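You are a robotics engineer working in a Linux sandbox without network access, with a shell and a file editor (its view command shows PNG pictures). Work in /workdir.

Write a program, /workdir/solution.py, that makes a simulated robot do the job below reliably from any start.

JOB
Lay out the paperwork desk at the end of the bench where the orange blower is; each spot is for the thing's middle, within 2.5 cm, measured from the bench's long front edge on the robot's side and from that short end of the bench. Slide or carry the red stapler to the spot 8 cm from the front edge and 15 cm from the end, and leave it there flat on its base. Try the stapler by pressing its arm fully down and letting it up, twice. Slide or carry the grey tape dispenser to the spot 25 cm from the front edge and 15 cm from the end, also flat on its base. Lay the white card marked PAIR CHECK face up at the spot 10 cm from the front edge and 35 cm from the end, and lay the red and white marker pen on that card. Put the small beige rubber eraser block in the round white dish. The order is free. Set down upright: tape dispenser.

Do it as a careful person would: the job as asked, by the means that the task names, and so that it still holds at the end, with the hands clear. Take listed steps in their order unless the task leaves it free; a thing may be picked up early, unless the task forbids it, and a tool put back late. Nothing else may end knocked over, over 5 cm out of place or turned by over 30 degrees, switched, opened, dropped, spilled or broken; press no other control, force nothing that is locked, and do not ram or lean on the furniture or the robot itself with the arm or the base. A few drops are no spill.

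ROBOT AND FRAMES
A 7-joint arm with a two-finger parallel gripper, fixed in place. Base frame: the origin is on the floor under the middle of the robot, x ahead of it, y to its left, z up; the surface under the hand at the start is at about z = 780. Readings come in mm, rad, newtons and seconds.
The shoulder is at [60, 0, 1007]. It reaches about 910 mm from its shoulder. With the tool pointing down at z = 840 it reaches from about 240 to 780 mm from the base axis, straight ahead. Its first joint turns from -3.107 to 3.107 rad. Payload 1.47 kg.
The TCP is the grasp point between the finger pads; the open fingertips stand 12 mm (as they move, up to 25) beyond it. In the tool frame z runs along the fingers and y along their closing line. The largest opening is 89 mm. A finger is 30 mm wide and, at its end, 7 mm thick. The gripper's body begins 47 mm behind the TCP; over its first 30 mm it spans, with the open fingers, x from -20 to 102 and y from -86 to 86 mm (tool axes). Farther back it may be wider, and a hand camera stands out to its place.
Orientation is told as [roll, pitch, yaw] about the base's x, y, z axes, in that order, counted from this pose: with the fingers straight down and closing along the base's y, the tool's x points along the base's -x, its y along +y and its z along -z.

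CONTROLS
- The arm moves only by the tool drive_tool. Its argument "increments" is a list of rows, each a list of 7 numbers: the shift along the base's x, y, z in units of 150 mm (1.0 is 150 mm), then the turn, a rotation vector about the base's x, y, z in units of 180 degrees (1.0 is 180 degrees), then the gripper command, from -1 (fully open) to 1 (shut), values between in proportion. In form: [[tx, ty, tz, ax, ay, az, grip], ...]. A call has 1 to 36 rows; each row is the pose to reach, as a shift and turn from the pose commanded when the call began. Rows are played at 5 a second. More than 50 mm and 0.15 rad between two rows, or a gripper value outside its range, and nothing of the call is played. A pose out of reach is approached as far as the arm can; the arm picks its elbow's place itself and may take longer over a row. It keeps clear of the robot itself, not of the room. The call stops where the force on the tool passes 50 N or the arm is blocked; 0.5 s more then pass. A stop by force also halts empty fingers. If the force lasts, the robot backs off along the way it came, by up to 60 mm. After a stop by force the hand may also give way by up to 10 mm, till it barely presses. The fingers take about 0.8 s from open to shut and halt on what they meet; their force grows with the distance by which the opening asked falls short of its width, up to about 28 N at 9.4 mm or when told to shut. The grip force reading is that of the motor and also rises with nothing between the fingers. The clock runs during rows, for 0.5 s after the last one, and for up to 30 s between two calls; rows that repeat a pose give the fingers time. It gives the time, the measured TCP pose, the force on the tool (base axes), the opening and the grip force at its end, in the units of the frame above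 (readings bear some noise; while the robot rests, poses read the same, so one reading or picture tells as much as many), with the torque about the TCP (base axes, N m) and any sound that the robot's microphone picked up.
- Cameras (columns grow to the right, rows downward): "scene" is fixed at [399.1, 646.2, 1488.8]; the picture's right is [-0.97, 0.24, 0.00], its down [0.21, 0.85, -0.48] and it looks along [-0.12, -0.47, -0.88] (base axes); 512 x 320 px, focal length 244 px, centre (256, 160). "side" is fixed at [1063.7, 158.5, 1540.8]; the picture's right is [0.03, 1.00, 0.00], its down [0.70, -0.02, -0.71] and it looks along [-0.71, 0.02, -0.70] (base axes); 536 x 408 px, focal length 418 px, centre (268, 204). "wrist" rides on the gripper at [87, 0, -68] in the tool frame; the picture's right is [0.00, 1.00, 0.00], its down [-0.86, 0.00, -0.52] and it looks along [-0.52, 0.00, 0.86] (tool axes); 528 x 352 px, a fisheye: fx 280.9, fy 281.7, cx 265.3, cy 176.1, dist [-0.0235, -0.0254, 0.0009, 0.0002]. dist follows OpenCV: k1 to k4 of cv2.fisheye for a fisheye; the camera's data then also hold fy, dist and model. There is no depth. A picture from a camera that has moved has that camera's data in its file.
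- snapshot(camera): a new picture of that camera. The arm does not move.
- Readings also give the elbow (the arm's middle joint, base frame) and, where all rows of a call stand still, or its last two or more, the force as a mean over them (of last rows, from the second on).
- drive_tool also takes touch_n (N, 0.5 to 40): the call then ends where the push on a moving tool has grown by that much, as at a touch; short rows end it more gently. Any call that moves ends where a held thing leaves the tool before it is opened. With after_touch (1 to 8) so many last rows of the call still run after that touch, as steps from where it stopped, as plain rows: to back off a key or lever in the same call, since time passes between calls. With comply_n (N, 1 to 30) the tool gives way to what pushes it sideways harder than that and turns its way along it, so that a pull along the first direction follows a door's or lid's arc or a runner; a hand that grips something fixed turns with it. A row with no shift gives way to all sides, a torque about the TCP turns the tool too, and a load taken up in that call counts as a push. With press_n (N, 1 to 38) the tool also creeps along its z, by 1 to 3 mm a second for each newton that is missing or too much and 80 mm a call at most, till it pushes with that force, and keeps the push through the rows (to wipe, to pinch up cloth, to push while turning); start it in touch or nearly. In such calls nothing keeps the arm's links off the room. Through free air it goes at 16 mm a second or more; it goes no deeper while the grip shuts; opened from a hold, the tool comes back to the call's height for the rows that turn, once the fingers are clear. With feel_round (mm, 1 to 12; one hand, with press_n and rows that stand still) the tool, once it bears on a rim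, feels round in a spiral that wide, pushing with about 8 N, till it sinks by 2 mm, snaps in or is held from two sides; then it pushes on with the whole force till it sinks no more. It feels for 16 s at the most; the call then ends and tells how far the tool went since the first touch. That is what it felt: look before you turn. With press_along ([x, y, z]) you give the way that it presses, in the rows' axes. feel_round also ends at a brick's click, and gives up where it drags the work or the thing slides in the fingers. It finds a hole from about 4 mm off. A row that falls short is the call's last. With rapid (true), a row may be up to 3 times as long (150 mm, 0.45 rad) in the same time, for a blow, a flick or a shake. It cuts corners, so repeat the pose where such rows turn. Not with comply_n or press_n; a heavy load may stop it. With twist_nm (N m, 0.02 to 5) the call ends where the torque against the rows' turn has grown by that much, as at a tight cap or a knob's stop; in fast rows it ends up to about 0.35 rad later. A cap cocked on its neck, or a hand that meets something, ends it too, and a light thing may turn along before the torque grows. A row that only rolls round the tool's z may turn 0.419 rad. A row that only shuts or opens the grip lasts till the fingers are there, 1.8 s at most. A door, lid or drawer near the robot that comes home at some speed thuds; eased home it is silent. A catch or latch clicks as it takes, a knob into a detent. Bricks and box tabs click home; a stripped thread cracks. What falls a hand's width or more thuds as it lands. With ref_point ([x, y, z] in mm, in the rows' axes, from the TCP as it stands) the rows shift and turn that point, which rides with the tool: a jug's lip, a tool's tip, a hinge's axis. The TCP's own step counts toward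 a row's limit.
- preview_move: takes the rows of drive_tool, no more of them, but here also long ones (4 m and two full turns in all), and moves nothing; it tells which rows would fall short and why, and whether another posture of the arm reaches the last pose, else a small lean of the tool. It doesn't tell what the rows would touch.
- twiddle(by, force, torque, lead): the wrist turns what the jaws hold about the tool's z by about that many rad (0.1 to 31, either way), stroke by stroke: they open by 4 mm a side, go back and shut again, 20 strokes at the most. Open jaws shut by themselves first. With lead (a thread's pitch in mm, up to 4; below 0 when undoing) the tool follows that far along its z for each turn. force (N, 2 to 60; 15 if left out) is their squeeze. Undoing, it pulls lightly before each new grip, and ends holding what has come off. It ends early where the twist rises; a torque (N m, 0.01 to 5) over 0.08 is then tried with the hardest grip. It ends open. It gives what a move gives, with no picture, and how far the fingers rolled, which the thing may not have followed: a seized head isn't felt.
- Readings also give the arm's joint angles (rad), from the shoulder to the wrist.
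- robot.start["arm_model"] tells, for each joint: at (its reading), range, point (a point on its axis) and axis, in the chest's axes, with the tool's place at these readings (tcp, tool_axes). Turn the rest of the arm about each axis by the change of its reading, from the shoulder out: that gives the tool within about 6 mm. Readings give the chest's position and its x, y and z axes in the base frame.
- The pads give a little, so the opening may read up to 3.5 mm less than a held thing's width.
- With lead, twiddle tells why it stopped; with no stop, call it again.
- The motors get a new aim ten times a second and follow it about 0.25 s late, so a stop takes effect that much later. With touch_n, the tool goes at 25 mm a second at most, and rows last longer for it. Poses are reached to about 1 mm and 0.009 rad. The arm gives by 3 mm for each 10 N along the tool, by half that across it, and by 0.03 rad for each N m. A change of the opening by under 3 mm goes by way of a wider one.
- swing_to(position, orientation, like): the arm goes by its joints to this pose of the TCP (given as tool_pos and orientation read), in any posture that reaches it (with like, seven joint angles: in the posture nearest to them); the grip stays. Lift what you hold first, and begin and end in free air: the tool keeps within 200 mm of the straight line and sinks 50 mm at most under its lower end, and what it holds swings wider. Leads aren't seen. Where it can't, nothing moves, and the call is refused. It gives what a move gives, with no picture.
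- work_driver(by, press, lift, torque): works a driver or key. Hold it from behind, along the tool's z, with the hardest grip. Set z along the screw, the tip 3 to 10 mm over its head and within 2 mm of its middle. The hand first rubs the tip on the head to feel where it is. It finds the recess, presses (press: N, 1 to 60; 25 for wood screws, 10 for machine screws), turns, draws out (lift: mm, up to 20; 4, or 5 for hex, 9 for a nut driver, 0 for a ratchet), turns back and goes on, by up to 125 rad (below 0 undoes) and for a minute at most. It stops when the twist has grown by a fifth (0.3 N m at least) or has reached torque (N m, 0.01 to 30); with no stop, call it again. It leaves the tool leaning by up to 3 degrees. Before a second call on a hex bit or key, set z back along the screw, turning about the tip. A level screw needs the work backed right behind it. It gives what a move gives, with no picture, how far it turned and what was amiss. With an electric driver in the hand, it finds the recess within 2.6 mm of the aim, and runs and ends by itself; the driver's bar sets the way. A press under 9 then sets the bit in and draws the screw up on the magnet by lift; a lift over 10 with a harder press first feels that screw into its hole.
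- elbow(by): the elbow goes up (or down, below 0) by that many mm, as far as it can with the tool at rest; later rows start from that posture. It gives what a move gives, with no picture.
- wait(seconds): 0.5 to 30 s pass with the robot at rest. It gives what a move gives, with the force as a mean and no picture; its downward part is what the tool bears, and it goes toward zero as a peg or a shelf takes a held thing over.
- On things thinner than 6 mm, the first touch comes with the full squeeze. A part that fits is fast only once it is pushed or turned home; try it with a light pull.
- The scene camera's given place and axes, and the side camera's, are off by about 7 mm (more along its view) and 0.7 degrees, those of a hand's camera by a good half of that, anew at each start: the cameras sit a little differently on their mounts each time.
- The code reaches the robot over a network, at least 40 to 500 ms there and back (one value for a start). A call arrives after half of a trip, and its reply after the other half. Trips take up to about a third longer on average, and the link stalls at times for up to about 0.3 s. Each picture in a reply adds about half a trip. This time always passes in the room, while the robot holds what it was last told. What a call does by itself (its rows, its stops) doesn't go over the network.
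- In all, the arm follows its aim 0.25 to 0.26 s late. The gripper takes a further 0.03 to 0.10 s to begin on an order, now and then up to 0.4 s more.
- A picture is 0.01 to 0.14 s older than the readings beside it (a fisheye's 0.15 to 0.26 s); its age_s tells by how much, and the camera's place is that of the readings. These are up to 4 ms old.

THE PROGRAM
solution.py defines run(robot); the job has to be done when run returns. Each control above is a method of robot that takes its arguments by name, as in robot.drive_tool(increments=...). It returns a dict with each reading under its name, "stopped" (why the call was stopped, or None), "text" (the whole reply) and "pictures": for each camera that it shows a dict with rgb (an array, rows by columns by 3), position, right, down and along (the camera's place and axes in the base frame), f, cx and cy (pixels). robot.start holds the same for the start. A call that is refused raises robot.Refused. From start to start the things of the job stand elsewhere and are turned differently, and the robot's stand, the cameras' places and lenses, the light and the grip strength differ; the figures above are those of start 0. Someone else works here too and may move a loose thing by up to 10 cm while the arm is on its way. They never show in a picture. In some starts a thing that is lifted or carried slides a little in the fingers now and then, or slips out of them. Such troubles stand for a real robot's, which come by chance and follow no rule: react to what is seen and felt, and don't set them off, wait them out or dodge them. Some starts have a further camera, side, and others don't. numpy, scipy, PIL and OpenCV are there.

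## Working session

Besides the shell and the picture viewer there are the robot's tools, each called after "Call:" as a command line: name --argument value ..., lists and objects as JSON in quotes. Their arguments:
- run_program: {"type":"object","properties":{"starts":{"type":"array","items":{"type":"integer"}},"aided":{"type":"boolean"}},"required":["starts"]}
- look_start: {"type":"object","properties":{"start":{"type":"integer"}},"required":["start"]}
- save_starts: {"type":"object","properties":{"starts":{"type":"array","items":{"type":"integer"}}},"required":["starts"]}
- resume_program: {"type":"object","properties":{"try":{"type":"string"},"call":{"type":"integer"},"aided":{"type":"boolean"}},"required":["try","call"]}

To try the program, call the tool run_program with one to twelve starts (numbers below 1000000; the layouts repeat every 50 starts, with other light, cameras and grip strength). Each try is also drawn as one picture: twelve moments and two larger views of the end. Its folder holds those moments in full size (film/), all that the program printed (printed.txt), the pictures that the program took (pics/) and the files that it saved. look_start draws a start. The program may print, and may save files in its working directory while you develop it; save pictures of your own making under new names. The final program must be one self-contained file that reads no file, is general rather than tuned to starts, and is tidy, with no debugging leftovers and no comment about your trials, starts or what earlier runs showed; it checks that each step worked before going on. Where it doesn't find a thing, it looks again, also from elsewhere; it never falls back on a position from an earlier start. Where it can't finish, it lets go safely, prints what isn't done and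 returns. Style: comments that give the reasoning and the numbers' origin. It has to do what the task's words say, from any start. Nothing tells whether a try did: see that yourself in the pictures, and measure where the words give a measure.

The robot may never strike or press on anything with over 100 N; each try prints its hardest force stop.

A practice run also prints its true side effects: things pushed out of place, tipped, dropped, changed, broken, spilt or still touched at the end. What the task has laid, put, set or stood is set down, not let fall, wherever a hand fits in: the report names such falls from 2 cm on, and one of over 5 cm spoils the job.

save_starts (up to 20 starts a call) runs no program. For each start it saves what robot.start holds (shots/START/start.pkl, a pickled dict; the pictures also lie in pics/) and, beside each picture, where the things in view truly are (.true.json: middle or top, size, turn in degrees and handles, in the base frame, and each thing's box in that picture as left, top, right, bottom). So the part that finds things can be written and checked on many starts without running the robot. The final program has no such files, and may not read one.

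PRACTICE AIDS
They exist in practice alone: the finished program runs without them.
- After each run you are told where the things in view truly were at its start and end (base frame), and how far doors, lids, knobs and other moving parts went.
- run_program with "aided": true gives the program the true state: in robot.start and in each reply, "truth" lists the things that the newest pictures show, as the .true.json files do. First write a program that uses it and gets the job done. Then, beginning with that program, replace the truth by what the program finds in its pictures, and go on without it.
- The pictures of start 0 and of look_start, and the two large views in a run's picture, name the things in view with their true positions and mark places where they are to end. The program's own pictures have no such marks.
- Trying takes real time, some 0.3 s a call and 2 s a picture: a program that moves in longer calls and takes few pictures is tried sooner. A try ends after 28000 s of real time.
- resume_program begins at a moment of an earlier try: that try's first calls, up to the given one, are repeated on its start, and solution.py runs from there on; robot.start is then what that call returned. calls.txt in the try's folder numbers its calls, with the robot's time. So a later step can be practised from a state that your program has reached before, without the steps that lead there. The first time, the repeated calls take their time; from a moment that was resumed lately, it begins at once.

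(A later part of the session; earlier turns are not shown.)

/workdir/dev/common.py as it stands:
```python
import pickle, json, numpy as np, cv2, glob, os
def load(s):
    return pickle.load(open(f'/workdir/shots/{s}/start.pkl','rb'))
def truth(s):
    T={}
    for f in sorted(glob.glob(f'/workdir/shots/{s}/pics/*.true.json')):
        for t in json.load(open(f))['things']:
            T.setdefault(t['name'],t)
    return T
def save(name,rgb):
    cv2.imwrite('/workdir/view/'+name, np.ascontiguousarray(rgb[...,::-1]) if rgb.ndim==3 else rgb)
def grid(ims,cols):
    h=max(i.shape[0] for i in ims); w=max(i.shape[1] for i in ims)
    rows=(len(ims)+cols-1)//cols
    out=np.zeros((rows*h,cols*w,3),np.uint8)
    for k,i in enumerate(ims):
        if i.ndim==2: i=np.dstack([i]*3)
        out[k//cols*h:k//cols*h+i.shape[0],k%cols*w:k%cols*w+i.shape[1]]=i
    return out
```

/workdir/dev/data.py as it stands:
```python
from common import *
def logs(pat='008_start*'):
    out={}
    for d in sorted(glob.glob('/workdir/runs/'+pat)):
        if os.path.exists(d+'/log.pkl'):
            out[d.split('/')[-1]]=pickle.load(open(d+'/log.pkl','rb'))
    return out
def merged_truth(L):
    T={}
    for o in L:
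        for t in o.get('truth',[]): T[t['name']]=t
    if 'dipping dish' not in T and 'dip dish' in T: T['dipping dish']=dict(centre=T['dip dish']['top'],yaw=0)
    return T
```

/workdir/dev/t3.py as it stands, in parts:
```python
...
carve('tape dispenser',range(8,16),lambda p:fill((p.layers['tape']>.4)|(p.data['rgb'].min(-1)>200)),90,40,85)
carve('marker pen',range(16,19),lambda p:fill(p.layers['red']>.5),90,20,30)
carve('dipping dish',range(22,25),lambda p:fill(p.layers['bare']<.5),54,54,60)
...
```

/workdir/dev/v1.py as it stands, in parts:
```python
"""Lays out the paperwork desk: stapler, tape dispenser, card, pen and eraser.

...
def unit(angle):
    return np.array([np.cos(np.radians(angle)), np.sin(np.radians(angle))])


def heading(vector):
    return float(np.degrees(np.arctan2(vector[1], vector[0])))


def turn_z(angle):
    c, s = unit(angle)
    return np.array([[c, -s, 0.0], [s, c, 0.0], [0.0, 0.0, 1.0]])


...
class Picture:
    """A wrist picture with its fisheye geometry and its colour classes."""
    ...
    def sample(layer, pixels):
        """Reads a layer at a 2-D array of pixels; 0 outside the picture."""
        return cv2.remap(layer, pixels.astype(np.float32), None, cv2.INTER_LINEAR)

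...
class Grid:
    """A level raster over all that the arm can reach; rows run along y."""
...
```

View /workdir/view/a.png

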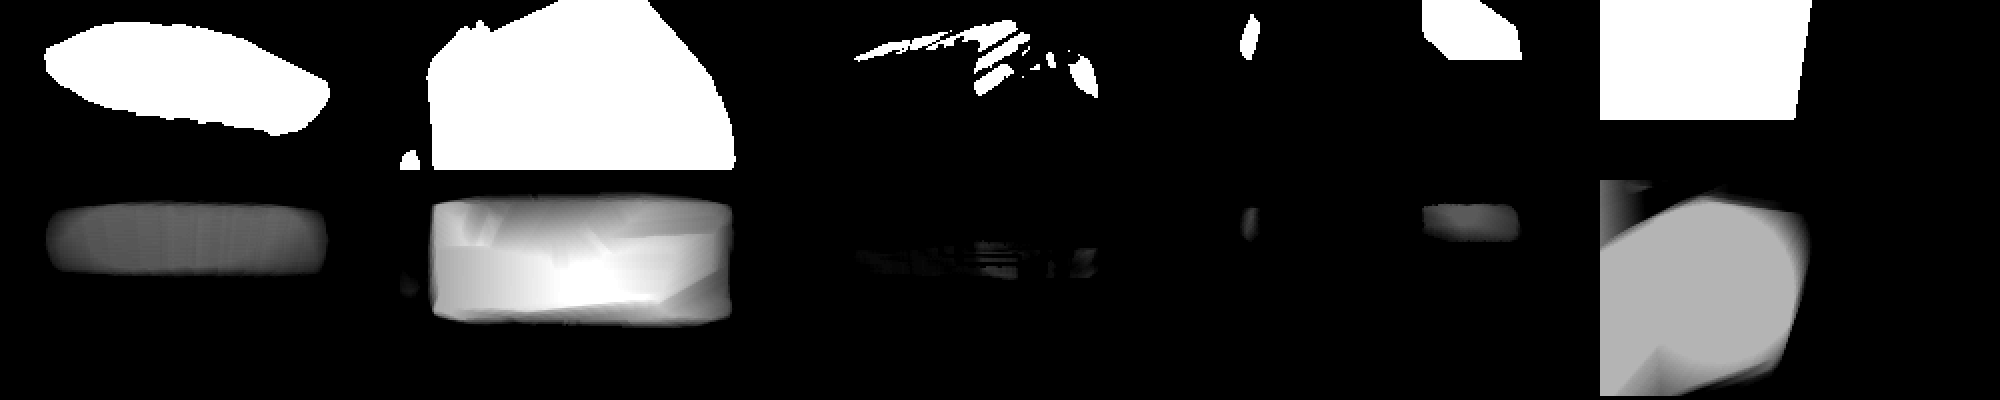

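View /workdir/view/b.png

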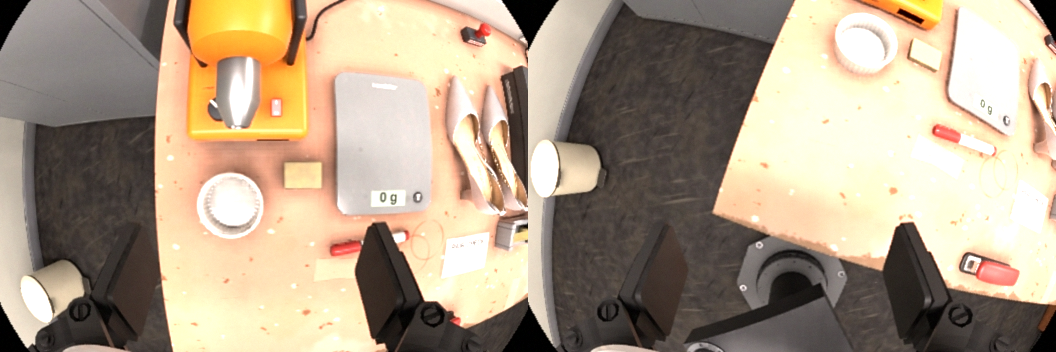

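```bash
cd /workdir/dev
cat > v2.py <<'E'
from v1 import *
# --------------------------------------------------------------------- bench


@dataclass
class Bench:
    corner: np.ndarray                # where the front edge meets the blower's end
    along: np.ndarray                 # along the front edge, away from that end
    inward: np.ndarray                # square to the front edge, away from the robot
    z: float

    def spot(self, from_end, from_front):
        return self.corner + from_end * self.along + from_front * self.inward

    def margins(self, xy):
        """Distances from the end and from the front edge."""
        return (xy - self.corner) @ np.array([self.along, self.inward]).T


def mosaic(grid, pictures, layer, z):
    """Mean of a layer over the pictures, as seen from straight above and true for
    level z, and how much it was seen. Steep views count more than slanting ones."""
    total = np.zeros(grid.xy.shape[:2], np.float32)
    seen = np.zeros_like(total)
    for picture in pictures:
        pixels = grid.pixels(picture, z)
        slant = np.linalg.norm(grid.xy - picture.origin[:2], axis=-1) / (picture.origin[2] - z)
        weight = (1 + slant.astype(np.float32) ** 2) ** -3
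        total += weight * picture.sample(picture.layers[layer], pixels)
        seen += weight * picture.sample(picture.valid, pixels)
    return total / np.maximum(seen, 1e-6), seen > 0.02


def crossings(profiles, offsets):
    """For each profile, the offset nearest to 0 at which it falls through 0.5, or nan."""
    before, after = profiles[:, :-1] - 0.5, profiles[:, 1:] - 0.5
    falls = (before > 0) & (after <= 0)
    at = offsets[:-1] + np.diff(offsets) * before / np.where(falls, before - after, 1)
    best = np.argmin(np.where(falls, np.abs(at), np.inf), axis=1)
    return np.where(falls.any(axis=1), at[np.arange(len(at)), best], np.nan)


def rough_bench(pictures, z):
    """The front edge is the longest straight border of the bench's colour that has the
    robot outside it; the end is the border square to it that is nearest to the blower."""
    grid = Grid(4.0)
    colour, seen = mosaic(grid, pictures, "bench", z)
    patches, count = ndimage.label((colour > 0.5) & seen)
    orange, _ = mosaic(grid, pictures, "orange", z + 50)      # top of the blower's foot
    blower = grid.xy[ndimage.binary_opening((orange > 0.5) & seen, iterations=3)]
    if not count or not len(blower):
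        return None
    top = ndimage.binary_fill_holes(patches == 1 + np.argmax(np.bincount(patches.ravel())[1:]))
    border = grid.xy[top & ndimage.binary_dilation(~top & seen)]

    def outer_edge(inward):
        """How many border cells lie on the outermost line across this direction."""
        depth = border @ inward
        levels = np.percentile(depth, 0.5) + np.arange(0, 30, 2.0)
        counts = (np.abs(depth - levels[:, None]) < 4).sum(axis=1)
        return counts.max(), levels[np.argmax(counts)]

    lines = [(*outer_edge(unit(angle)), angle) for angle in np.arange(-90, 90.1, 0.5)]
    support, front, angle = max(line for line in lines if line[1] > 0)
    inward = unit(angle)
    ends = [(*outer_edge(unit(angle + side)), angle + side) for side in (-90, 90)]
    end_support, end, end_angle = min(
        ends, key=lambda e: abs(np.median(blower @ unit(e[2])) - e[1]))
    if min(support, end_support) < 25:                        # under about 15 cm of edge
        return None
    return Bench(front * inward + end * unit(end_angle), unit(end_angle), inward, z)


def refine_bench(bench, pictures):
    """Fits both edges to the pictures taken from over the top, where its side is hidden."""
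    offsets = np.arange(-14.0, 14.1, 1.0)
    found = [[], []]
    for picture, edge in product(pictures, (0, 1)):
        inward, along = (bench.along, bench.inward) if edge == 0 else (bench.inward, bench.along)
        if bench.margins(picture.origin[:2])[edge] < 20:
            continue
        line = bench.corner + np.arange(15, (400, 800)[edge], 8.0)[:, None] * along
        xy = line[:, None] - offsets[:, None] * inward
        pixels = picture.pixels(np.dstack([xy, np.full(xy.shape[:2], bench.z)]))
        at = crossings(picture.sample(picture.layers["bench"], pixels), offsets)
        steep = np.linalg.norm(line - picture.origin[:2], axis=1) < picture.origin[2] - bench.z
        good = np.isfinite(at) & steep & (picture.sample(picture.valid, pixels).min(axis=1) > 0.9)
        found[edge].extend(line[good] - at[good, None] * inward)
    if min(map(len, found)) < 10:
        return bench

    def moved(x):
        turn = turn_z(x[2])[:2, :2]
        return Bench(bench.corner + x[:2], turn @ bench.along, turn @ bench.inward, bench.z)

    def misfit(x):
        return np.concatenate([moved(x).margins(np.array(found[e]))[:, e] for e in (0, 1)])

    return moved(least_squares(misfit, np.zeros(3), loss="cauchy", f_scale=1.0).x)


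# -------------------------------------------------------------------- things


def loft(*stations):
    """Corners of a bar along x, from stations of (x, half width, low z, high z). Points
    are added between them, since the fisheye bends long straight edges."""
    stations = np.array(stations, float)
    xs = np.union1d(stations[:, 0], np.arange(stations[0, 0], stations[-1, 0], 15.0))
    width, low, high = (np.interp(xs, stations[:, 0], stations[:, k]) for k in (1, 2, 3))
    return np.vstack([np.c_[xs, side * width, z] for side in (-1, 1) for z in (low, high)])


def ring(radius, z):
    return np.array([[*(radius * unit(a)), z] for a in range(0, 360, 15)])


def rod(start, end, radius):
    """A cylinder along x, with its axis 9 mm over the bench as the pen's is."""
    return np.vstack([ring(radius, x)[::2, [2, 0, 1]] + [0, 0, 9]
                      for x in np.linspace(start, end, 4)])


@dataclass(eq=False)
class Kind:
    """What a thing looks like, measured on wrist pictures from all sides. Its x is its
    length, with the origin on the bench under its middle."""
    name: str
    size: tuple                       # length, width, height
    parts: list                       # (colour layer, corners of a convex piece)
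    period: int                       # the turn after which it looks the same; 0 if round


TAPE_ROLL = np.vstack([ring(28.5, y)[:, [0, 2, 1]] + [30, 0, 43] for y in (-9.5, 9.5)])
STAPLER = Kind("stapler", (150, 38, 57), [
    ("red", loft((-67, 9, 45, 51), (-62, 14.5, 42, 52), (-45, 17, 39, 52), (0, 17.5, 32, 47),
                 (45, 17, 24, 40), (68, 15, 21, 36), (73.5, 10, 25, 34)))], 360)
DISPENSER = Kind("tape dispenser", (150, 58, 72), [
    ("tape", np.vstack([TAPE_ROLL[TAPE_ROLL[:, 2] > 35], loft((-63, 9.5, 55, 55), (25, 9.5, 71, 71))])),
    ("grey", loft((-73, 26, 25, 52), (-58, 27, 25, 52), (30, 27, 25, 44), (72, 26, 15, 30)))], 360)
CARD = Kind("card", (127, 76, 2), [("paper", loft((-63.5, 38, 2, 2), (63.5, 38, 2, 2)))], 180)
PEN = Kind("marker pen", (135, 20, 18), [
    ("red", rod(23, 67, 9)), ("white", rod(-58, 21, 8)), ("red", rod(-67, -60, 8))], 360)
ERASER = Kind("eraser", (56, 40, 16), [("beige", loft((-28, 20, 4, 16), (28, 20, 4, 16)))], 180)
DISH = Kind("dish", (90, 90, 46), [("white", np.vstack([ring(45, 45), ring(43, 30)]))], 0)
KINDS = (ERASER, DISH, STAPLER, DISPENSER, CARD, PEN)


@dataclass
class Thing:
    kind: Kind
    xy: np.ndarray
    yaw: float
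    z: float                          # of what it lies on
    score: float = 0.0                # share of its outline that the pictures bear out

    def world(self, points):
        return points @ turn_z(self.yaw).T + [*self.xy, self.z]


def outline(thing, corners, picture):
    """Points all round a piece's outline in a picture, in the thing's own frame, with the
    outward normals in pixels."""
    hull = cv2.convexHull(picture.pixels(thing.world(corners)).astype(np.float32),
                          returnPoints=False)[:, 0]
    loop = corners[np.append(hull, hull[0])]
    pixels = picture.pixels(thing.world(loop))
    sides = np.diff(pixels, axis=0)
    run = np.append(0, np.cumsum(np.linalg.norm(sides, axis=1)))
    at = np.linspace(0, run[-1], int(np.clip(run[-1] / 3, 6, 120)), endpoint=False) + 0.01
    side = sides[np.clip(np.searchsorted(run, at) - 1, 0, len(sides) - 1)]
    normals = side[:, ::-1] * [1, -1] / (np.linalg.norm(side, axis=1, keepdims=True) + 1e-9)
    return np.stack([np.interp(at, run, loop[:, k]) for k in range(3)], axis=1), normals


def fit_outline(thing, pictures):
    """Shifts and turns a guess till its outline lies on the colour's edges. The score is
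    the share of the outline that does, less where the inside has another colour."""
    for reach in (9, 6, 4, 3):
        offsets = np.arange(-reach, reach + 0.1, 1.0)
        rows, gaps, filled, shown = [], [], [], []
        for picture in pictures:
            share = []
            for layer, corners in thing.kind.parts:
                points, normals = outline(thing, corners, picture)
                pixels = picture.pixels(thing.world(points))
                lines = pixels[:, None] + offsets[:, None] * normals[:, None]
                valid = picture.sample(picture.valid, lines).min(axis=1) > 0.9
                gaps.append(crossings(picture.sample(picture.layers[layer], lines), offsets)[valid])
                nudged = [replace(thing, xy=thing.xy + d[:2], yaw=thing.yaw + d[2]) for d in np.eye(3)]
                rows.append(np.stack([((picture.pixels(t.world(points)) - pixels) * normals).sum(axis=1)
                                      for t in nudged], axis=1)[valid])
                inner = pixels.mean(axis=0) + np.array([0.4, 0.75])[:, None, None] * (pixels - pixels.mean(axis=0))
                filled.extend(picture.sample(picture.layers[layer], inner)[:, valid].ravel())
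                share.extend(valid)
            shown.append(np.mean(share))
        rows, gaps = np.vstack(rows), np.concatenate(gaps)
        found = np.isfinite(gaps)
        if found.sum() < 10 or max(shown) < 0.5:
            return replace(thing, score=0.0)
        step = np.zeros(3)
        for _ in range(5):            # reweighted, so that a neighbour's edge doesn't pull
            weights = 1 / (1 + ((gaps[found] - rows[found] @ step) / (reach / 4)) ** 2)
            weighted = rows[found] * weights[:, None]
            step = np.linalg.solve(weighted.T @ rows[found] + 0.05 * np.eye(3), weighted.T @ gaps[found])
        thing = replace(thing, xy=thing.xy + step[:2], yaw=thing.yaw + step[2] * bool(thing.kind.period))
    on_edge = np.mean(np.abs(np.nan_to_num(gaps - rows @ step, nan=9.0)) < 2.0)
    return replace(thing, score=float(on_edge * min(1.0, np.mean(filled) / 0.6)))


def guesses(kind, pictures, z, grid, count=4):
    """The places and turns at which a thing's plan view matches the colours best."""
    span = int(max(kind.size) / 2 / grid.step) + 6
    views = []
    for layer, corners in kind.parts:
        colour, seen = mosaic(grid, pictures, layer, z + np.percentile(corners[:, 2], 70))
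        views.append((colour - 0.5) * seen)
    best = np.full(grid.xy.shape[:2], -9.0, np.float32)
    best_yaw = np.zeros_like(best)
    for yaw in range(0, kind.period or 1, 10):
        match, area = 0.0, 0.0
        for view, (_, corners) in zip(views, kind.parts):
            plan = (corners @ turn_z(yaw).T)[:, :2] / grid.step + span
            inside = np.zeros((2 * span + 1,) * 2, np.float32)
            cv2.fillConvexPoly(inside, cv2.convexHull(np.rint(plan).astype(np.int32)), 1.0)
            around = cv2.dilate(inside, np.ones((7, 7))) - inside
            kernel = inside - around * inside.sum() / around.sum()
            weight = np.sqrt(inside.sum())
            match = match + cv2.filter2D(view, -1, kernel / weight, borderType=cv2.BORDER_CONSTANT)
            area += weight
        better = match / area > best
        best[better], best_yaw[better] = (match / area)[better], yaw
    peaks = np.argwhere((best == ndimage.maximum_filter(best, size=11)) & (best > 0.25))
    peaks = sorted(map(tuple, peaks), key=lambda cell: -best[cell])[:count]
    flips = (0, 180) if kind.period == 360 else (0,)
    return [Thing(kind, grid.xy[cell], float(best_yaw[cell]) + flip, z) for cell in peaks for flip in flips]


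def find(kind, pictures, z, grid):
    """The best fit of a thing in these pictures, or None if none is convincing."""
    fits = []
    for guess in guesses(kind, pictures, z, grid):
        steep = [p for p in pictures
                 if np.linalg.norm(p.origin[:2] - guess.xy) < 0.9 * (p.origin[2] - z)]
        fits.append(fit_outline(guess, steep or pictures))
    fits.sort(key=lambda thing: -thing.score)
    find.all=fits
    return fits[0] if fits and fits[0].score > 0.3 else None
E
cat > t4.py <<'E'
from data import *
from v2 import *
import time
np.set_printoptions(suppress=True,linewidth=220,precision=1)
D=logs(); cal=pickle.load(open('cal.pkl','rb'))
N={STAPLER:'stapler',DISPENSER:'tape dispenser',CARD:'check card',PEN:'marker pen',ERASER:'crepe eraser',DISH:'dipping dish'}
def err(th,t):
    if th is None: return '   None   '
    e=turn_z(-t['yaw'])[:2,:2]@(th.xy-t['centre'][:2]); per=th.kind.period or 1
    other=max([f.score for f in find.all if np.linalg.norm(f.xy-th.xy)>30]+[0])
    flip=max([f.score for f in find.all if np.linalg.norm(f.xy-th.xy)<30 and abs((f.yaw-th.yaw)%360-180)<30]+[0])
    return f'{e[0]:4.1f},{e[1]:4.1f},{(th.yaw-t["yaw"]+per/2)%per-per/2:2.0f} {th.score*100:2.0f}/{other*100:2.0f}/{flip*100:2.0f}'
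if __name__=='__main__':
  print([k.name for k in KINDS])
  for k,L in D.items():
    m,z=cal[k]; T=merged_truth(L); t0=time.time()
    P=[Picture(o['pictures']['wrist'],o['at']['gripper_width'],m) for o in L]
    b=np.array(T['bench end']['top'][:2]); U=np.array([1,-1])/2**.5; V=np.array([1,1])/2**.5;C=b-240*U-170*V
    P0=[Picture(o['pictures']['wrist'],o['at']['gripper_width'],np.zeros(6)) for o in L[:3]]
    r=rough_bench(P0,780); f=refine_bench(rough_bench(P[:7],z),P[:7])
    print(k[9:],'bench',r.margins(C),heading(r.along),f.margins(C),round(heading(f.along),2))
    print('   S',' | '.join(err(find(K,P[:7],z,Grid(3.0)),T[N[K]]) for K in KINDS),round(time.time()-t0,1))
    out=[]
    for K in KINDS:
        p=[p for p,o in zip(P,L) if o['tag']==N[K]][0]; c=np.array(T[N[K]]['centre'][:2])
        out.append(err(find(K,[p],z,Grid(3.0,c-250,c+250)),T[N[K]]))
    print('   C',' | '.join(out))
E
python3 t4.py
```

```text
['eraser', 'dish', 'stapler', 'tape dispenser', 'card', 'marker pen']
104 bench [-1.5 -9.1] -45.5 [ 2.  -0.9] -45.05
   S  0.7,-0.2, 0 92/ 8/ 0 |  0.1,-0.1, 0 90/19/ 0 | -0.2,-0.9,-0 90/ 0/70 | -2.0, 0.0,-1 58/28/42 |  1.0,-0.2, 0 100/39/ 0 | -0.7, 1.4,-0 91/61/25 4.4
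   C  3.2,-0.3, 0 76/ 0/ 0 |  0.1, 0.2, 0 100/26/ 0 |  0.3, 0.1,-0 96/ 0/57 | -1.5, 0.2,-1 72/ 5/62 |  0.6, 0.2,-0 100/44/ 0 | -1.0, 1.1,-0 80/59/23
11 bench [2.  0.4] -45.0 [ 1.1 -0.8] -45.02
   S  0.1,-0.1, 0 92/27/ 0 | -0.4, 0.5, 0 91/20/ 0 | -0.8, 0.2, 1 86/35/60 | -1.5,-2.1, 1 65/28/43 |  0.3,-0.1, 0 100/17/ 0 | -0.8, 0.9,-0 89/58/27 4.2
   C -2.1,-0.1,-1 75/ 0/ 0 | -1.5, 0.1, 0 78/ 0/ 0 |  0.2,-0.3,-0 94/ 0/57 | -1.2,-0.1, 1 65/ 5/60 | -0.0,-0.1,-0 100/ 0/ 0 | -1.1, 0.7,-0 81/59/22
119 bench [-0.2 -7.8] -45.5 [1.4 0.4] -45.17
   S  0.5,-0.3, 0 93/39/ 0 |  0.8, 1.3, 0 92/16/ 0 |  0.2,-0.7, 0 90/ 0/50 | -1.9,-1.7, 1 65/28/50 | -0.7,-1.3, 0 100/19/ 0 | -0.8, 0.7,-0 87/55/28 4.1
   C  2.2,-0.2, 0 91/ 0/ 0 |  1.6, 1.4, 0 74/ 0/ 0 | -0.3,-0.4, 0 98/ 0/61 | -2.2,-0.6,-1 71/ 0/68 | -0.8,-0.5,-0 97/ 0/ 0 |  0.0, 1.4,-0 94/62/32
162 bench [ 1.2 -2.3] -45.0 [1.2 0.6] -45.07
   S -0.1, 0.5,-0 93/34/ 0 |  0.5,-1.7, 0 88/26/ 0 |  0.1,-1.0, 0 94/ 0/46 | -1.0, 0.3, 1 58/28/48 |  0.5,-0.5, 0 99/17/ 0 | -0.9, 1.5,-1 90/61/26 4.3
   C -0.1,-0.2, 0 93/ 0/ 0 | -0.3,-1.4, 0 100/20/ 0 |  0.8, 0.3, 0 96/ 0/66 | -0.6, 0.2, 1 68/ 0/62 |  0.4, 0.2,-0 100/ 0/ 0 | -0.1, 2.4,-0 93/66/31
17 bench [ 6.8 -5.8] -45.0 [ 0.9 -0.1] -45.03
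   S -0.2,-0.1,-0 93/39/ 0 |  0.6,-0.7, 0 94/25/ 0 | -0.8,-0.9, 1 78/ 0/53 | -2.5, 0.4, 0 53/28/43 | -0.3,-0.9, 0 100/18/ 0 | -0.8, 1.1,-1 90/58/27 4.4
   C -0.1,-0.1, 1 96/ 0/ 0 | -0.2,-1.4, 0 100/17/ 0 | -0.9, 0.2,-0 95/ 0/69 | -2.2, 0.3,-0 73/22/63 | -0.2,-0.3,-0 96/ 0/ 0 | -0.4, 0.5,-1 82/59/24
20 bench [-1.6  0.5] -45.0 [1.5 0.9] -45.09
   S  0.1,-1.3, 0 96/23/ 0 | -0.6,-0.4, 0 94/26/ 0 | -0.5,-0.9, 0 85/ 0/52 | -1.6,-0.3, 0 56/28/50 |  0.5,-1.3, 0 100/17/ 0 | -0.3, 0.3,-0 89/59/26 4.2
   C -0.6,-1.6, 0 95/ 0/ 0 | -1.9, 1.3, 0 66/23/ 0 |  0.9, 0.2,-0 100/ 0/77 | -1.5, 0.4,-1 76/ 0/71 |  0.6,-0.4,-0 100/50/ 0 |  1.1, 1.1,-0 94/63/32
214 bench [ 2.7 -5.1] -45.0 [ 1.6 -1.1] -45.09
   S  0.8, 0.2, 0 91/39/ 0 | -0.4,-0.2, 0 97/20/ 0 |  0.2,-0.1,-0 83/ 0/52 | -2.4, 1.2,-1 61/14/39 | -0.3,-0.0, 0 100/20/ 0 | -0.5, 1.6,-0 88/56/27 4.3
   C  1.3, 0.5, 0 96/ 0/ 0 | -0.9,-0.2, 0 90/ 0/ 0 |  0.5, 0.7,-0 93/ 0/70 | -1.9, 1.8, 0 70/22/59 | -0.1, 0.7,-0 97/ 0/ 0 |  0.5, 2.4,-0 91/66/31
51 bench [1.7 0.7] -44.5 [ 0.3 -0.4] -45.04
   S  0.5,-0.6, 0 94/17/ 0 |  0.4,-0.9, 0 88/18/ 0 | -0.2, 1.2, 1 85/ 0/60 | -1.5, 0.9, 1 62/14/49 |  0.7,-0.4,-0 94/23/ 0 | -1.4, 1.1,-0 89/59/29 4.4
   C -0.2,-1.0,-0 96/ 0/ 0 |  0.7, 0.9, 0 74/ 0/ 0 |  0.7, 1.2,-0 92/ 0/68 | -0.9, 1.7, 1 68/ 9/57 |  1.1, 0.1,-0 89/ 0/ 0 | -1.8, 0.8,-0 80/59/22
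65 bench [-3.2 -4.1] -45.5 [ 1.4 -1. ] -45.09
   S  0.2, 0.4,-0 94/13/ 0 |  0.6, 0.6, 0 87/36/ 0 |  0.0,-0.5,-1 78/12/57 | -1.2,-0.7,-1 50/28/35 |  0.0,-0.2,-0 100/25/ 0 | -0.8, 1.9,-1 89/60/28 4.5
   C  2.9, 0.7,-0 75/ 0/ 0 |  0.7,-0.4, 0 100/28/ 0 |  0.3, 0.5,-0 92/ 0/66 | -1.2, 0.3,-1 70/38/57 |  0.1, 0.0,-0 100/ 0/ 0 |  0.0, 2.0,-1 94/67/32
71 bench [-0.9  1.2] -45.0 [1.3 0.3] -45.06
   S -0.1,-0.2,-0 93/36/ 0 | -0.2,-0.6, 0 92/30/ 0 |  0.5, 0.1,-0 87/29/52 | -1.8, 0.2, 1 61/28/45 | -0.5, 0.2, 0 99/21/ 0 | -1.1, 1.4,-0 86/54/26 4.1
   C  0.8,-0.1,-1 95/ 0/ 0 | -1.1, 2.7, 0 67/ 0/ 0 |  1.0, 1.3,-0 98/ 0/57 | -0.7, 0.7, 1 64/39/60 |  0.3, 1.0,-0 98/ 0/ 0 |  0.4, 2.5,-0 94/65/31
9 bench [4.1 0.3] -44.5 [0.1 0.2] -45.02
   S  0.8, 1.3, 0 87/20/ 0 | -1.0,-0.8, 0 96/54/ 0 |  1.3,-1.4, 0 85/ 0/56 | -0.8, 0.0, 1 64/27/51 |  1.2,-0.7, 0 99/19/ 0 | -2.1, 1.9, 0 89/59/27 3.9
   C  3.0, 1.8,-0 78/42/ 0 | -1.2,-0.2, 0 85/24/ 0 |  0.9, 0.3,-0 93/ 0/71 | -0.4, 0.9, 0 68/ 0/63 |  1.1, 0.1,-0 99/ 0/ 0 | -2.4, 1.0, 0 82/59/23
```

```bash
cd /workdir; ls; ls dev runs; cat dev/v1.py
```

```text
dev
pics
runs
shots
solution.py
start0
view
dev:
cal.pkl
col.py
common.py
data.py
exlib.py
survey_prog.py
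t1.py
t2.py
t3.py
t4.py
tmp.pkl
v1.py
v2.py

runs:
003_start0
004_start0
005_start14
006_start0
007_start0
008_start104
008_start11
008_start119
008_start162
008_start17
008_start20
008_start214
008_start51
008_start65
008_start7
008_start71
008_start9
"""Lays out the paperwork desk: stapler, tape dispenser, card, pen and eraser.

Everything is found with the wrist camera. Lengths are in mm, angles in degrees
and places in the base frame unless a comment says otherwise.
"""
from dataclasses import dataclass, replace
from itertools import combinations, product

import cv2
import numpy as np
from scipy import ndimage
from scipy.optimize import least_squares
from scipy.spatial.transform import Rotation

# ------------------------------------------------------------------ geometry

BENCH_Z = 780.0                       # as told; the survey measures it again
TOOL_DOWN = np.diag([-1.0, 1.0, -1.0])
CAMERA_IN_TOOL = np.array([87.0, 0.0, -68.0])
FULL_OPENING = 88.7


def unit(angle):
    return np.array([np.cos(np.radians(angle)), np.sin(np.radians(angle))])


def heading(vector):
    return float(np.degrees(np.arctan2(vector[1], vector[0])))


def turn_z(angle):
    c, s = unit(angle)
    return np.array([[c, -s, 0.0], [s, c, 0.0], [0.0, 0.0, 1.0]])


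def tool_axes(yaw, tilt=0.0):
    """Tool turned by yaw and leant about its closing line; at a tilt of 30 the
    camera looks straight down."""
    return Rotation.from_euler("ZY", [yaw, tilt], degrees=True).as_matrix() @ TOOL_DOWN


def box(xs, ys, zs):
    return np.array(list(product(xs, ys, zs)), float)


def tip_length(opening):
    """How far the fingertips stand beyond the TCP: they ride on 55 mm links,
    from the told 12 mm when open to 25 mm half shut."""
    return np.sqrt(55.0 ** 2 - (opening / 2 - 9.0) ** 2) - 29.5


def finger_boxes(opening):
    """Pads, finger roots and links as (x, y, z) spans in the tool frame."""
    y, tip = opening / 2, tip_length(opening)
    one = [((-15, 15), (y, y + 7.5), (tip - 37, tip)),
           ((-15, 15), (y, y + 20), (tip - 50, tip - 37)),
           ((-17, 17), (y, y + 33), (tip - 66, tip - 50)),
           ((-20, 20), (20, y + 42), (-85, tip - 66))]
    return one + [(xs, (-ys[1], -ys[0]), zs) for xs, ys, zs in one]


# ------------------------------------------------------------------ pictures

# Colours as (log R/G, log G/B) less the same of the bench top, which takes out
# the lamp's strength and the camera's colour cast. Measured on the things.
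COLOURS = {"bench": (0.0, 0.0), "grey": (-0.25, -0.17), "beige": (-0.16, 0.09),
           "tape": (-0.17, 0.22), "red": (0.50, -0.14), "orange": (0.40, 0.80)}


class Picture:
    """A wrist picture with its fisheye geometry and its colour classes."""

    def __init__(self, data, opening, mount):
        self.data = data
        self.mount = mount            # shared: the camera's shift and turn on its bracket
        self.told_axes = np.array([data["right"], data["down"], data["along"]], float)
        self.focal = np.array([data["f"], data["fy"]], float)
        self.centre = np.array([data["cx"], data["cy"]], float)
        self.remount()
        self.valid = self._unobstructed(opening)
        self._classify()

    def remount(self, mount=None):
        mount = self.mount if mount is None else mount
        self.origin = self.data["position"] + mount[:3] @ self.told_axes
        self.axes = Rotation.from_rotvec(mount[3:]).as_matrix() @ self.told_axes

    def _lens(self, q):
        r = np.hypot(q[..., 0], q[..., 1]) + 1e-9
        angle = np.minimum(np.arctan2(r, q[..., 2]), 1.45)    # the lens model folds beyond
        k1, k2, k3, k4 = self.data["dist"]
        t = angle * angle
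        bent = angle * (1 + t * (k1 + t * (k2 + t * (k3 + t * k4))))
        return q[..., :2] * (bent / r)[..., None] * self.focal + self.centre

    def pixels(self, points):
        return self._lens((points - self.origin) @ self.axes.T)

    def on_plane(self, pixels, z):
        """Where the rays of these pixels meet the level plane at z."""
        flat = (np.asarray(pixels, float).reshape(-1, 1, 2) - self.centre) / self.focal
        flat = cv2.fisheye.undistortPoints(flat, np.eye(3), np.array(self.data["dist"], float))
        rays = np.c_[flat[:, 0], np.ones(len(flat))] @ self.axes
        along = (z - self.origin[2]) / np.minimum(rays[:, 2], -1e-3)
        return self.origin[:2] + rays[:, :2] * along[:, None]

    @staticmethod
    def sample(layer, pixels):
        """Reads a layer at a 2-D array of pixels; 0 outside the picture."""
        return cv2.remap(layer, pixels.astype(np.float32), None, cv2.INTER_LINEAR)

    def _unobstructed(self, opening):
        """1 where the room shows: inside the fisheye's circle, beside the fingers."""
        rows, cols = self.data["rgb"].shape[:2]
        valid = np.zeros((rows, cols), np.uint8)
        cv2.circle(valid, tuple(int(c) for c in self.centre), 262, 1, -1)
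        valid[-20:] = 0               # the gripper's body shows along the lower edge
        camera_in_tool = np.array([[0, 1, 0], [-0.856, 0, -0.517], [-0.517, 0, 0.856]])
        for spans in finger_boxes(opening):
            # 5 mm more all round, since the camera sits about 4 mm off its told place.
            corners = box(*[(low - 5, high + 5) for low, high in spans])
            outline = self._lens((corners - CAMERA_IN_TOOL) @ camera_in_tool.T)
            cv2.fillConvexPoly(valid, cv2.convexHull(outline.astype(np.int32)), 0)
        return valid.astype(np.float32)

    def _classify(self):
        # The 4 grey levels added keep the grain of dark pixels from looking like colour.
        logs = np.log(cv2.GaussianBlur(self.data["rgb"].astype(np.float32), (0, 0), 0.7) + 4)
        chroma = logs[..., :2] - logs[..., 1:]
        # The bench top is the commonest mildly warm colour in any picture of it.
        warm = ((np.abs(chroma - 0.24) < 0.18).all(-1) & (logs[..., 1] > np.log(60))
                & (self.valid > 0))
        bench = np.array([0.25, 0.21])
        for radius in (0.2, 0.08, 0.05, 0.04):
            near = warm & (np.linalg.norm(chroma - bench, axis=-1) < radius)
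            if near.any():
                bench = np.median(chroma[near], axis=0)
        chroma = (chroma - bench).astype(np.float32)
        light = logs[..., 1] - (np.median(logs[..., 1][near]) if near.any() else 0.0)
        far = {name: np.linalg.norm(chroma - np.float32(colour), axis=-1)
               for name, colour in COLOURS.items()}

        def nearer(*names):
            """0 to 1, and 0.5 where another colour is as near as one of these."""
            own = np.min([far[n] for n in names], axis=0)
            other = np.min([far[n] for n in far if n not in names], axis=0)
            return np.clip(0.5 + (other - own) / 0.16, 0, 1)

        def brighter(level):
            return np.clip(0.5 + (light - level) / 0.3, 0, 1)

        # The floor, the shoe box and the stapler's base are under half as bright as
        # the bench; white things in shade are still two thirds as bright.
        lit = brighter(-0.9)
        layers = {
            "bench": nearer("bench") * lit,
            "red": nearer("red"),
            "orange": nearer("orange"),
            "beige": nearer("beige", "tape") * lit,
            "tape": nearer("tape") * lit,
            "grey": nearer("grey", "beige", "tape"),
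            "white": nearer("grey") * brighter(-0.55),
            "paper": nearer("grey") * brighter(0.0),
        }
        self.layers = {name: (layer * self.valid).astype(np.float32)
                       for name, layer in layers.items()}
        # Grey upright faces mirror the bench's colour, so "surely bare bench" asks for
        # a close match; gaps as small as the top's flecks are filled again.
        bare = (far["bench"] < 0.075) & (light > -0.55) & (self.valid > 0)
        gaps, _ = ndimage.label(~bare)
        bare |= np.bincount(gaps.ravel())[gaps] < 60
        self.layers["bare"] = ndimage.binary_opening(bare, iterations=2).astype(np.float32)
        self.layers["grain"] = (logs[..., 1] - cv2.GaussianBlur(logs[..., 1], (0, 0), 4))


class Grid:
    """A level raster over all that the arm can reach; rows run along y."""

    def __init__(self, step, low=(-150.0, -450.0), high=(950.0, 850.0)):
        self.step, self.low = step, np.array(low, float)
        self.xy = np.stack(np.meshgrid(*[np.arange(a, b, step) for a, b in zip(low, high)]), -1)

    def pixels(self, picture, z):
        return picture.pixels(np.dstack([self.xy, np.full(self.xy.shape[:2], z)]))

    def places(self, cells):
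        return self.low + np.asarray(cells, float) * self.step

    def read(self, layer, xy):
        cells = np.rint((xy - self.low) / self.step).astype(int)
        rows, cols = layer.shape
        return layer[np.clip(cells[..., 1], 0, rows - 1), np.clip(cells[..., 0], 0, cols - 1)]


def match_flecks(pictures, z):
    """Pairs of pixels, in two pictures each, that show the same fleck of the bench top."""
    grid = Grid(1.5)
    half, reach = 10, 10              # cells: 3 cm patches, sought within the mount's error
    plans = []
    for picture in pictures:
        pixels = grid.pixels(picture, z)
        slant = np.linalg.norm(grid.xy - picture.origin[:2], axis=-1) / (picture.origin[2] - z)
        bench = (picture.sample(picture.layers["bench"], pixels) > 0.3) & (slant < 0.9)
        clear = cv2.erode(bench.astype(np.uint8), np.ones((2 * half + 5,) * 2, np.uint8),
                          borderValue=0)
        plans.append((picture.sample(picture.layers["grain"], pixels), clear))
    matches = []
    for i, j in combinations(range(len(pictures)), 2):
        (one, clear_one), (two, clear_two) = plans[i], plans[j]
        flecks = cv2.goodFeaturesToTrack(one, 40, 0.05, 12, mask=clear_one & clear_two)
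        pairs = []
        for col, row in ([] if flecks is None else flecks[:, 0].astype(int)):
            wide = half + reach
            if min(col, row) < wide or row + wide >= one.shape[0] or col + wide >= one.shape[1]:
                continue
            fit = cv2.matchTemplate(two[row - wide:row + wide + 1, col - wide:col + wide + 1],
                                    one[row - half:row + half + 1, col - half:col + half + 1],
                                    cv2.TM_CCOEFF_NORMED)
            _, best, _, (x, y) = cv2.minMaxLoc(fit)
            if best > 0.75 and 0 < x < 2 * reach and 0 < y < 2 * reach:
                shift = [x + peak(fit[y, x - 1:x + 2]) - reach, y + peak(fit[y - 1:y + 2, x]) - reach]
                pairs.append([(col, row), (col + shift[0], row + shift[1])])
        if pairs:
            points = np.dstack([grid.places(pairs), np.full((len(pairs), 2), z)])
            matches.append((pictures[i], pictures[i].pixels(points[:, 0]),
                            pictures[j], pictures[j].pixels(points[:, 1])))
    return matches


def peak(three):
    """Offset of the top of the parabola through three samples."""
    return 0.5 * (three[0] - three[2]) / min(three[0] - 2 * three[1] + three[2], -1e-9)


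def calibrate(pictures, mount):
    """Finds how the camera really sits, and the bench's height, by making the flecks
    of the bench top coincide between differently turned views. Returns that height."""
    matches = match_flecks(pictures, BENCH_Z)
    told_error = np.array([4.0, 4.0, 4.0, 0.007, 0.007, 0.007, 3.0])

    def misfit(x):
        for picture in pictures:
            picture.remount(x[:6])
        apart = [(a.on_plane(in_a, BENCH_Z + x[6]) - b.on_plane(in_b, BENCH_Z + x[6])).ravel()
                 for a, in_a, b, in_b in matches]
        return np.concatenate(apart + [x / told_error])

    fit = least_squares(misfit, np.zeros(7), x_scale=told_error, loss="soft_l1", f_scale=0.7)
    mount[:] = fit.x[:6]
    for picture in pictures:
        picture.remount()
    calibrate.info=(len(fit.fun)//2, np.median(np.abs(fit.fun)))
    return BENCH_Z + fit.x[6]
```

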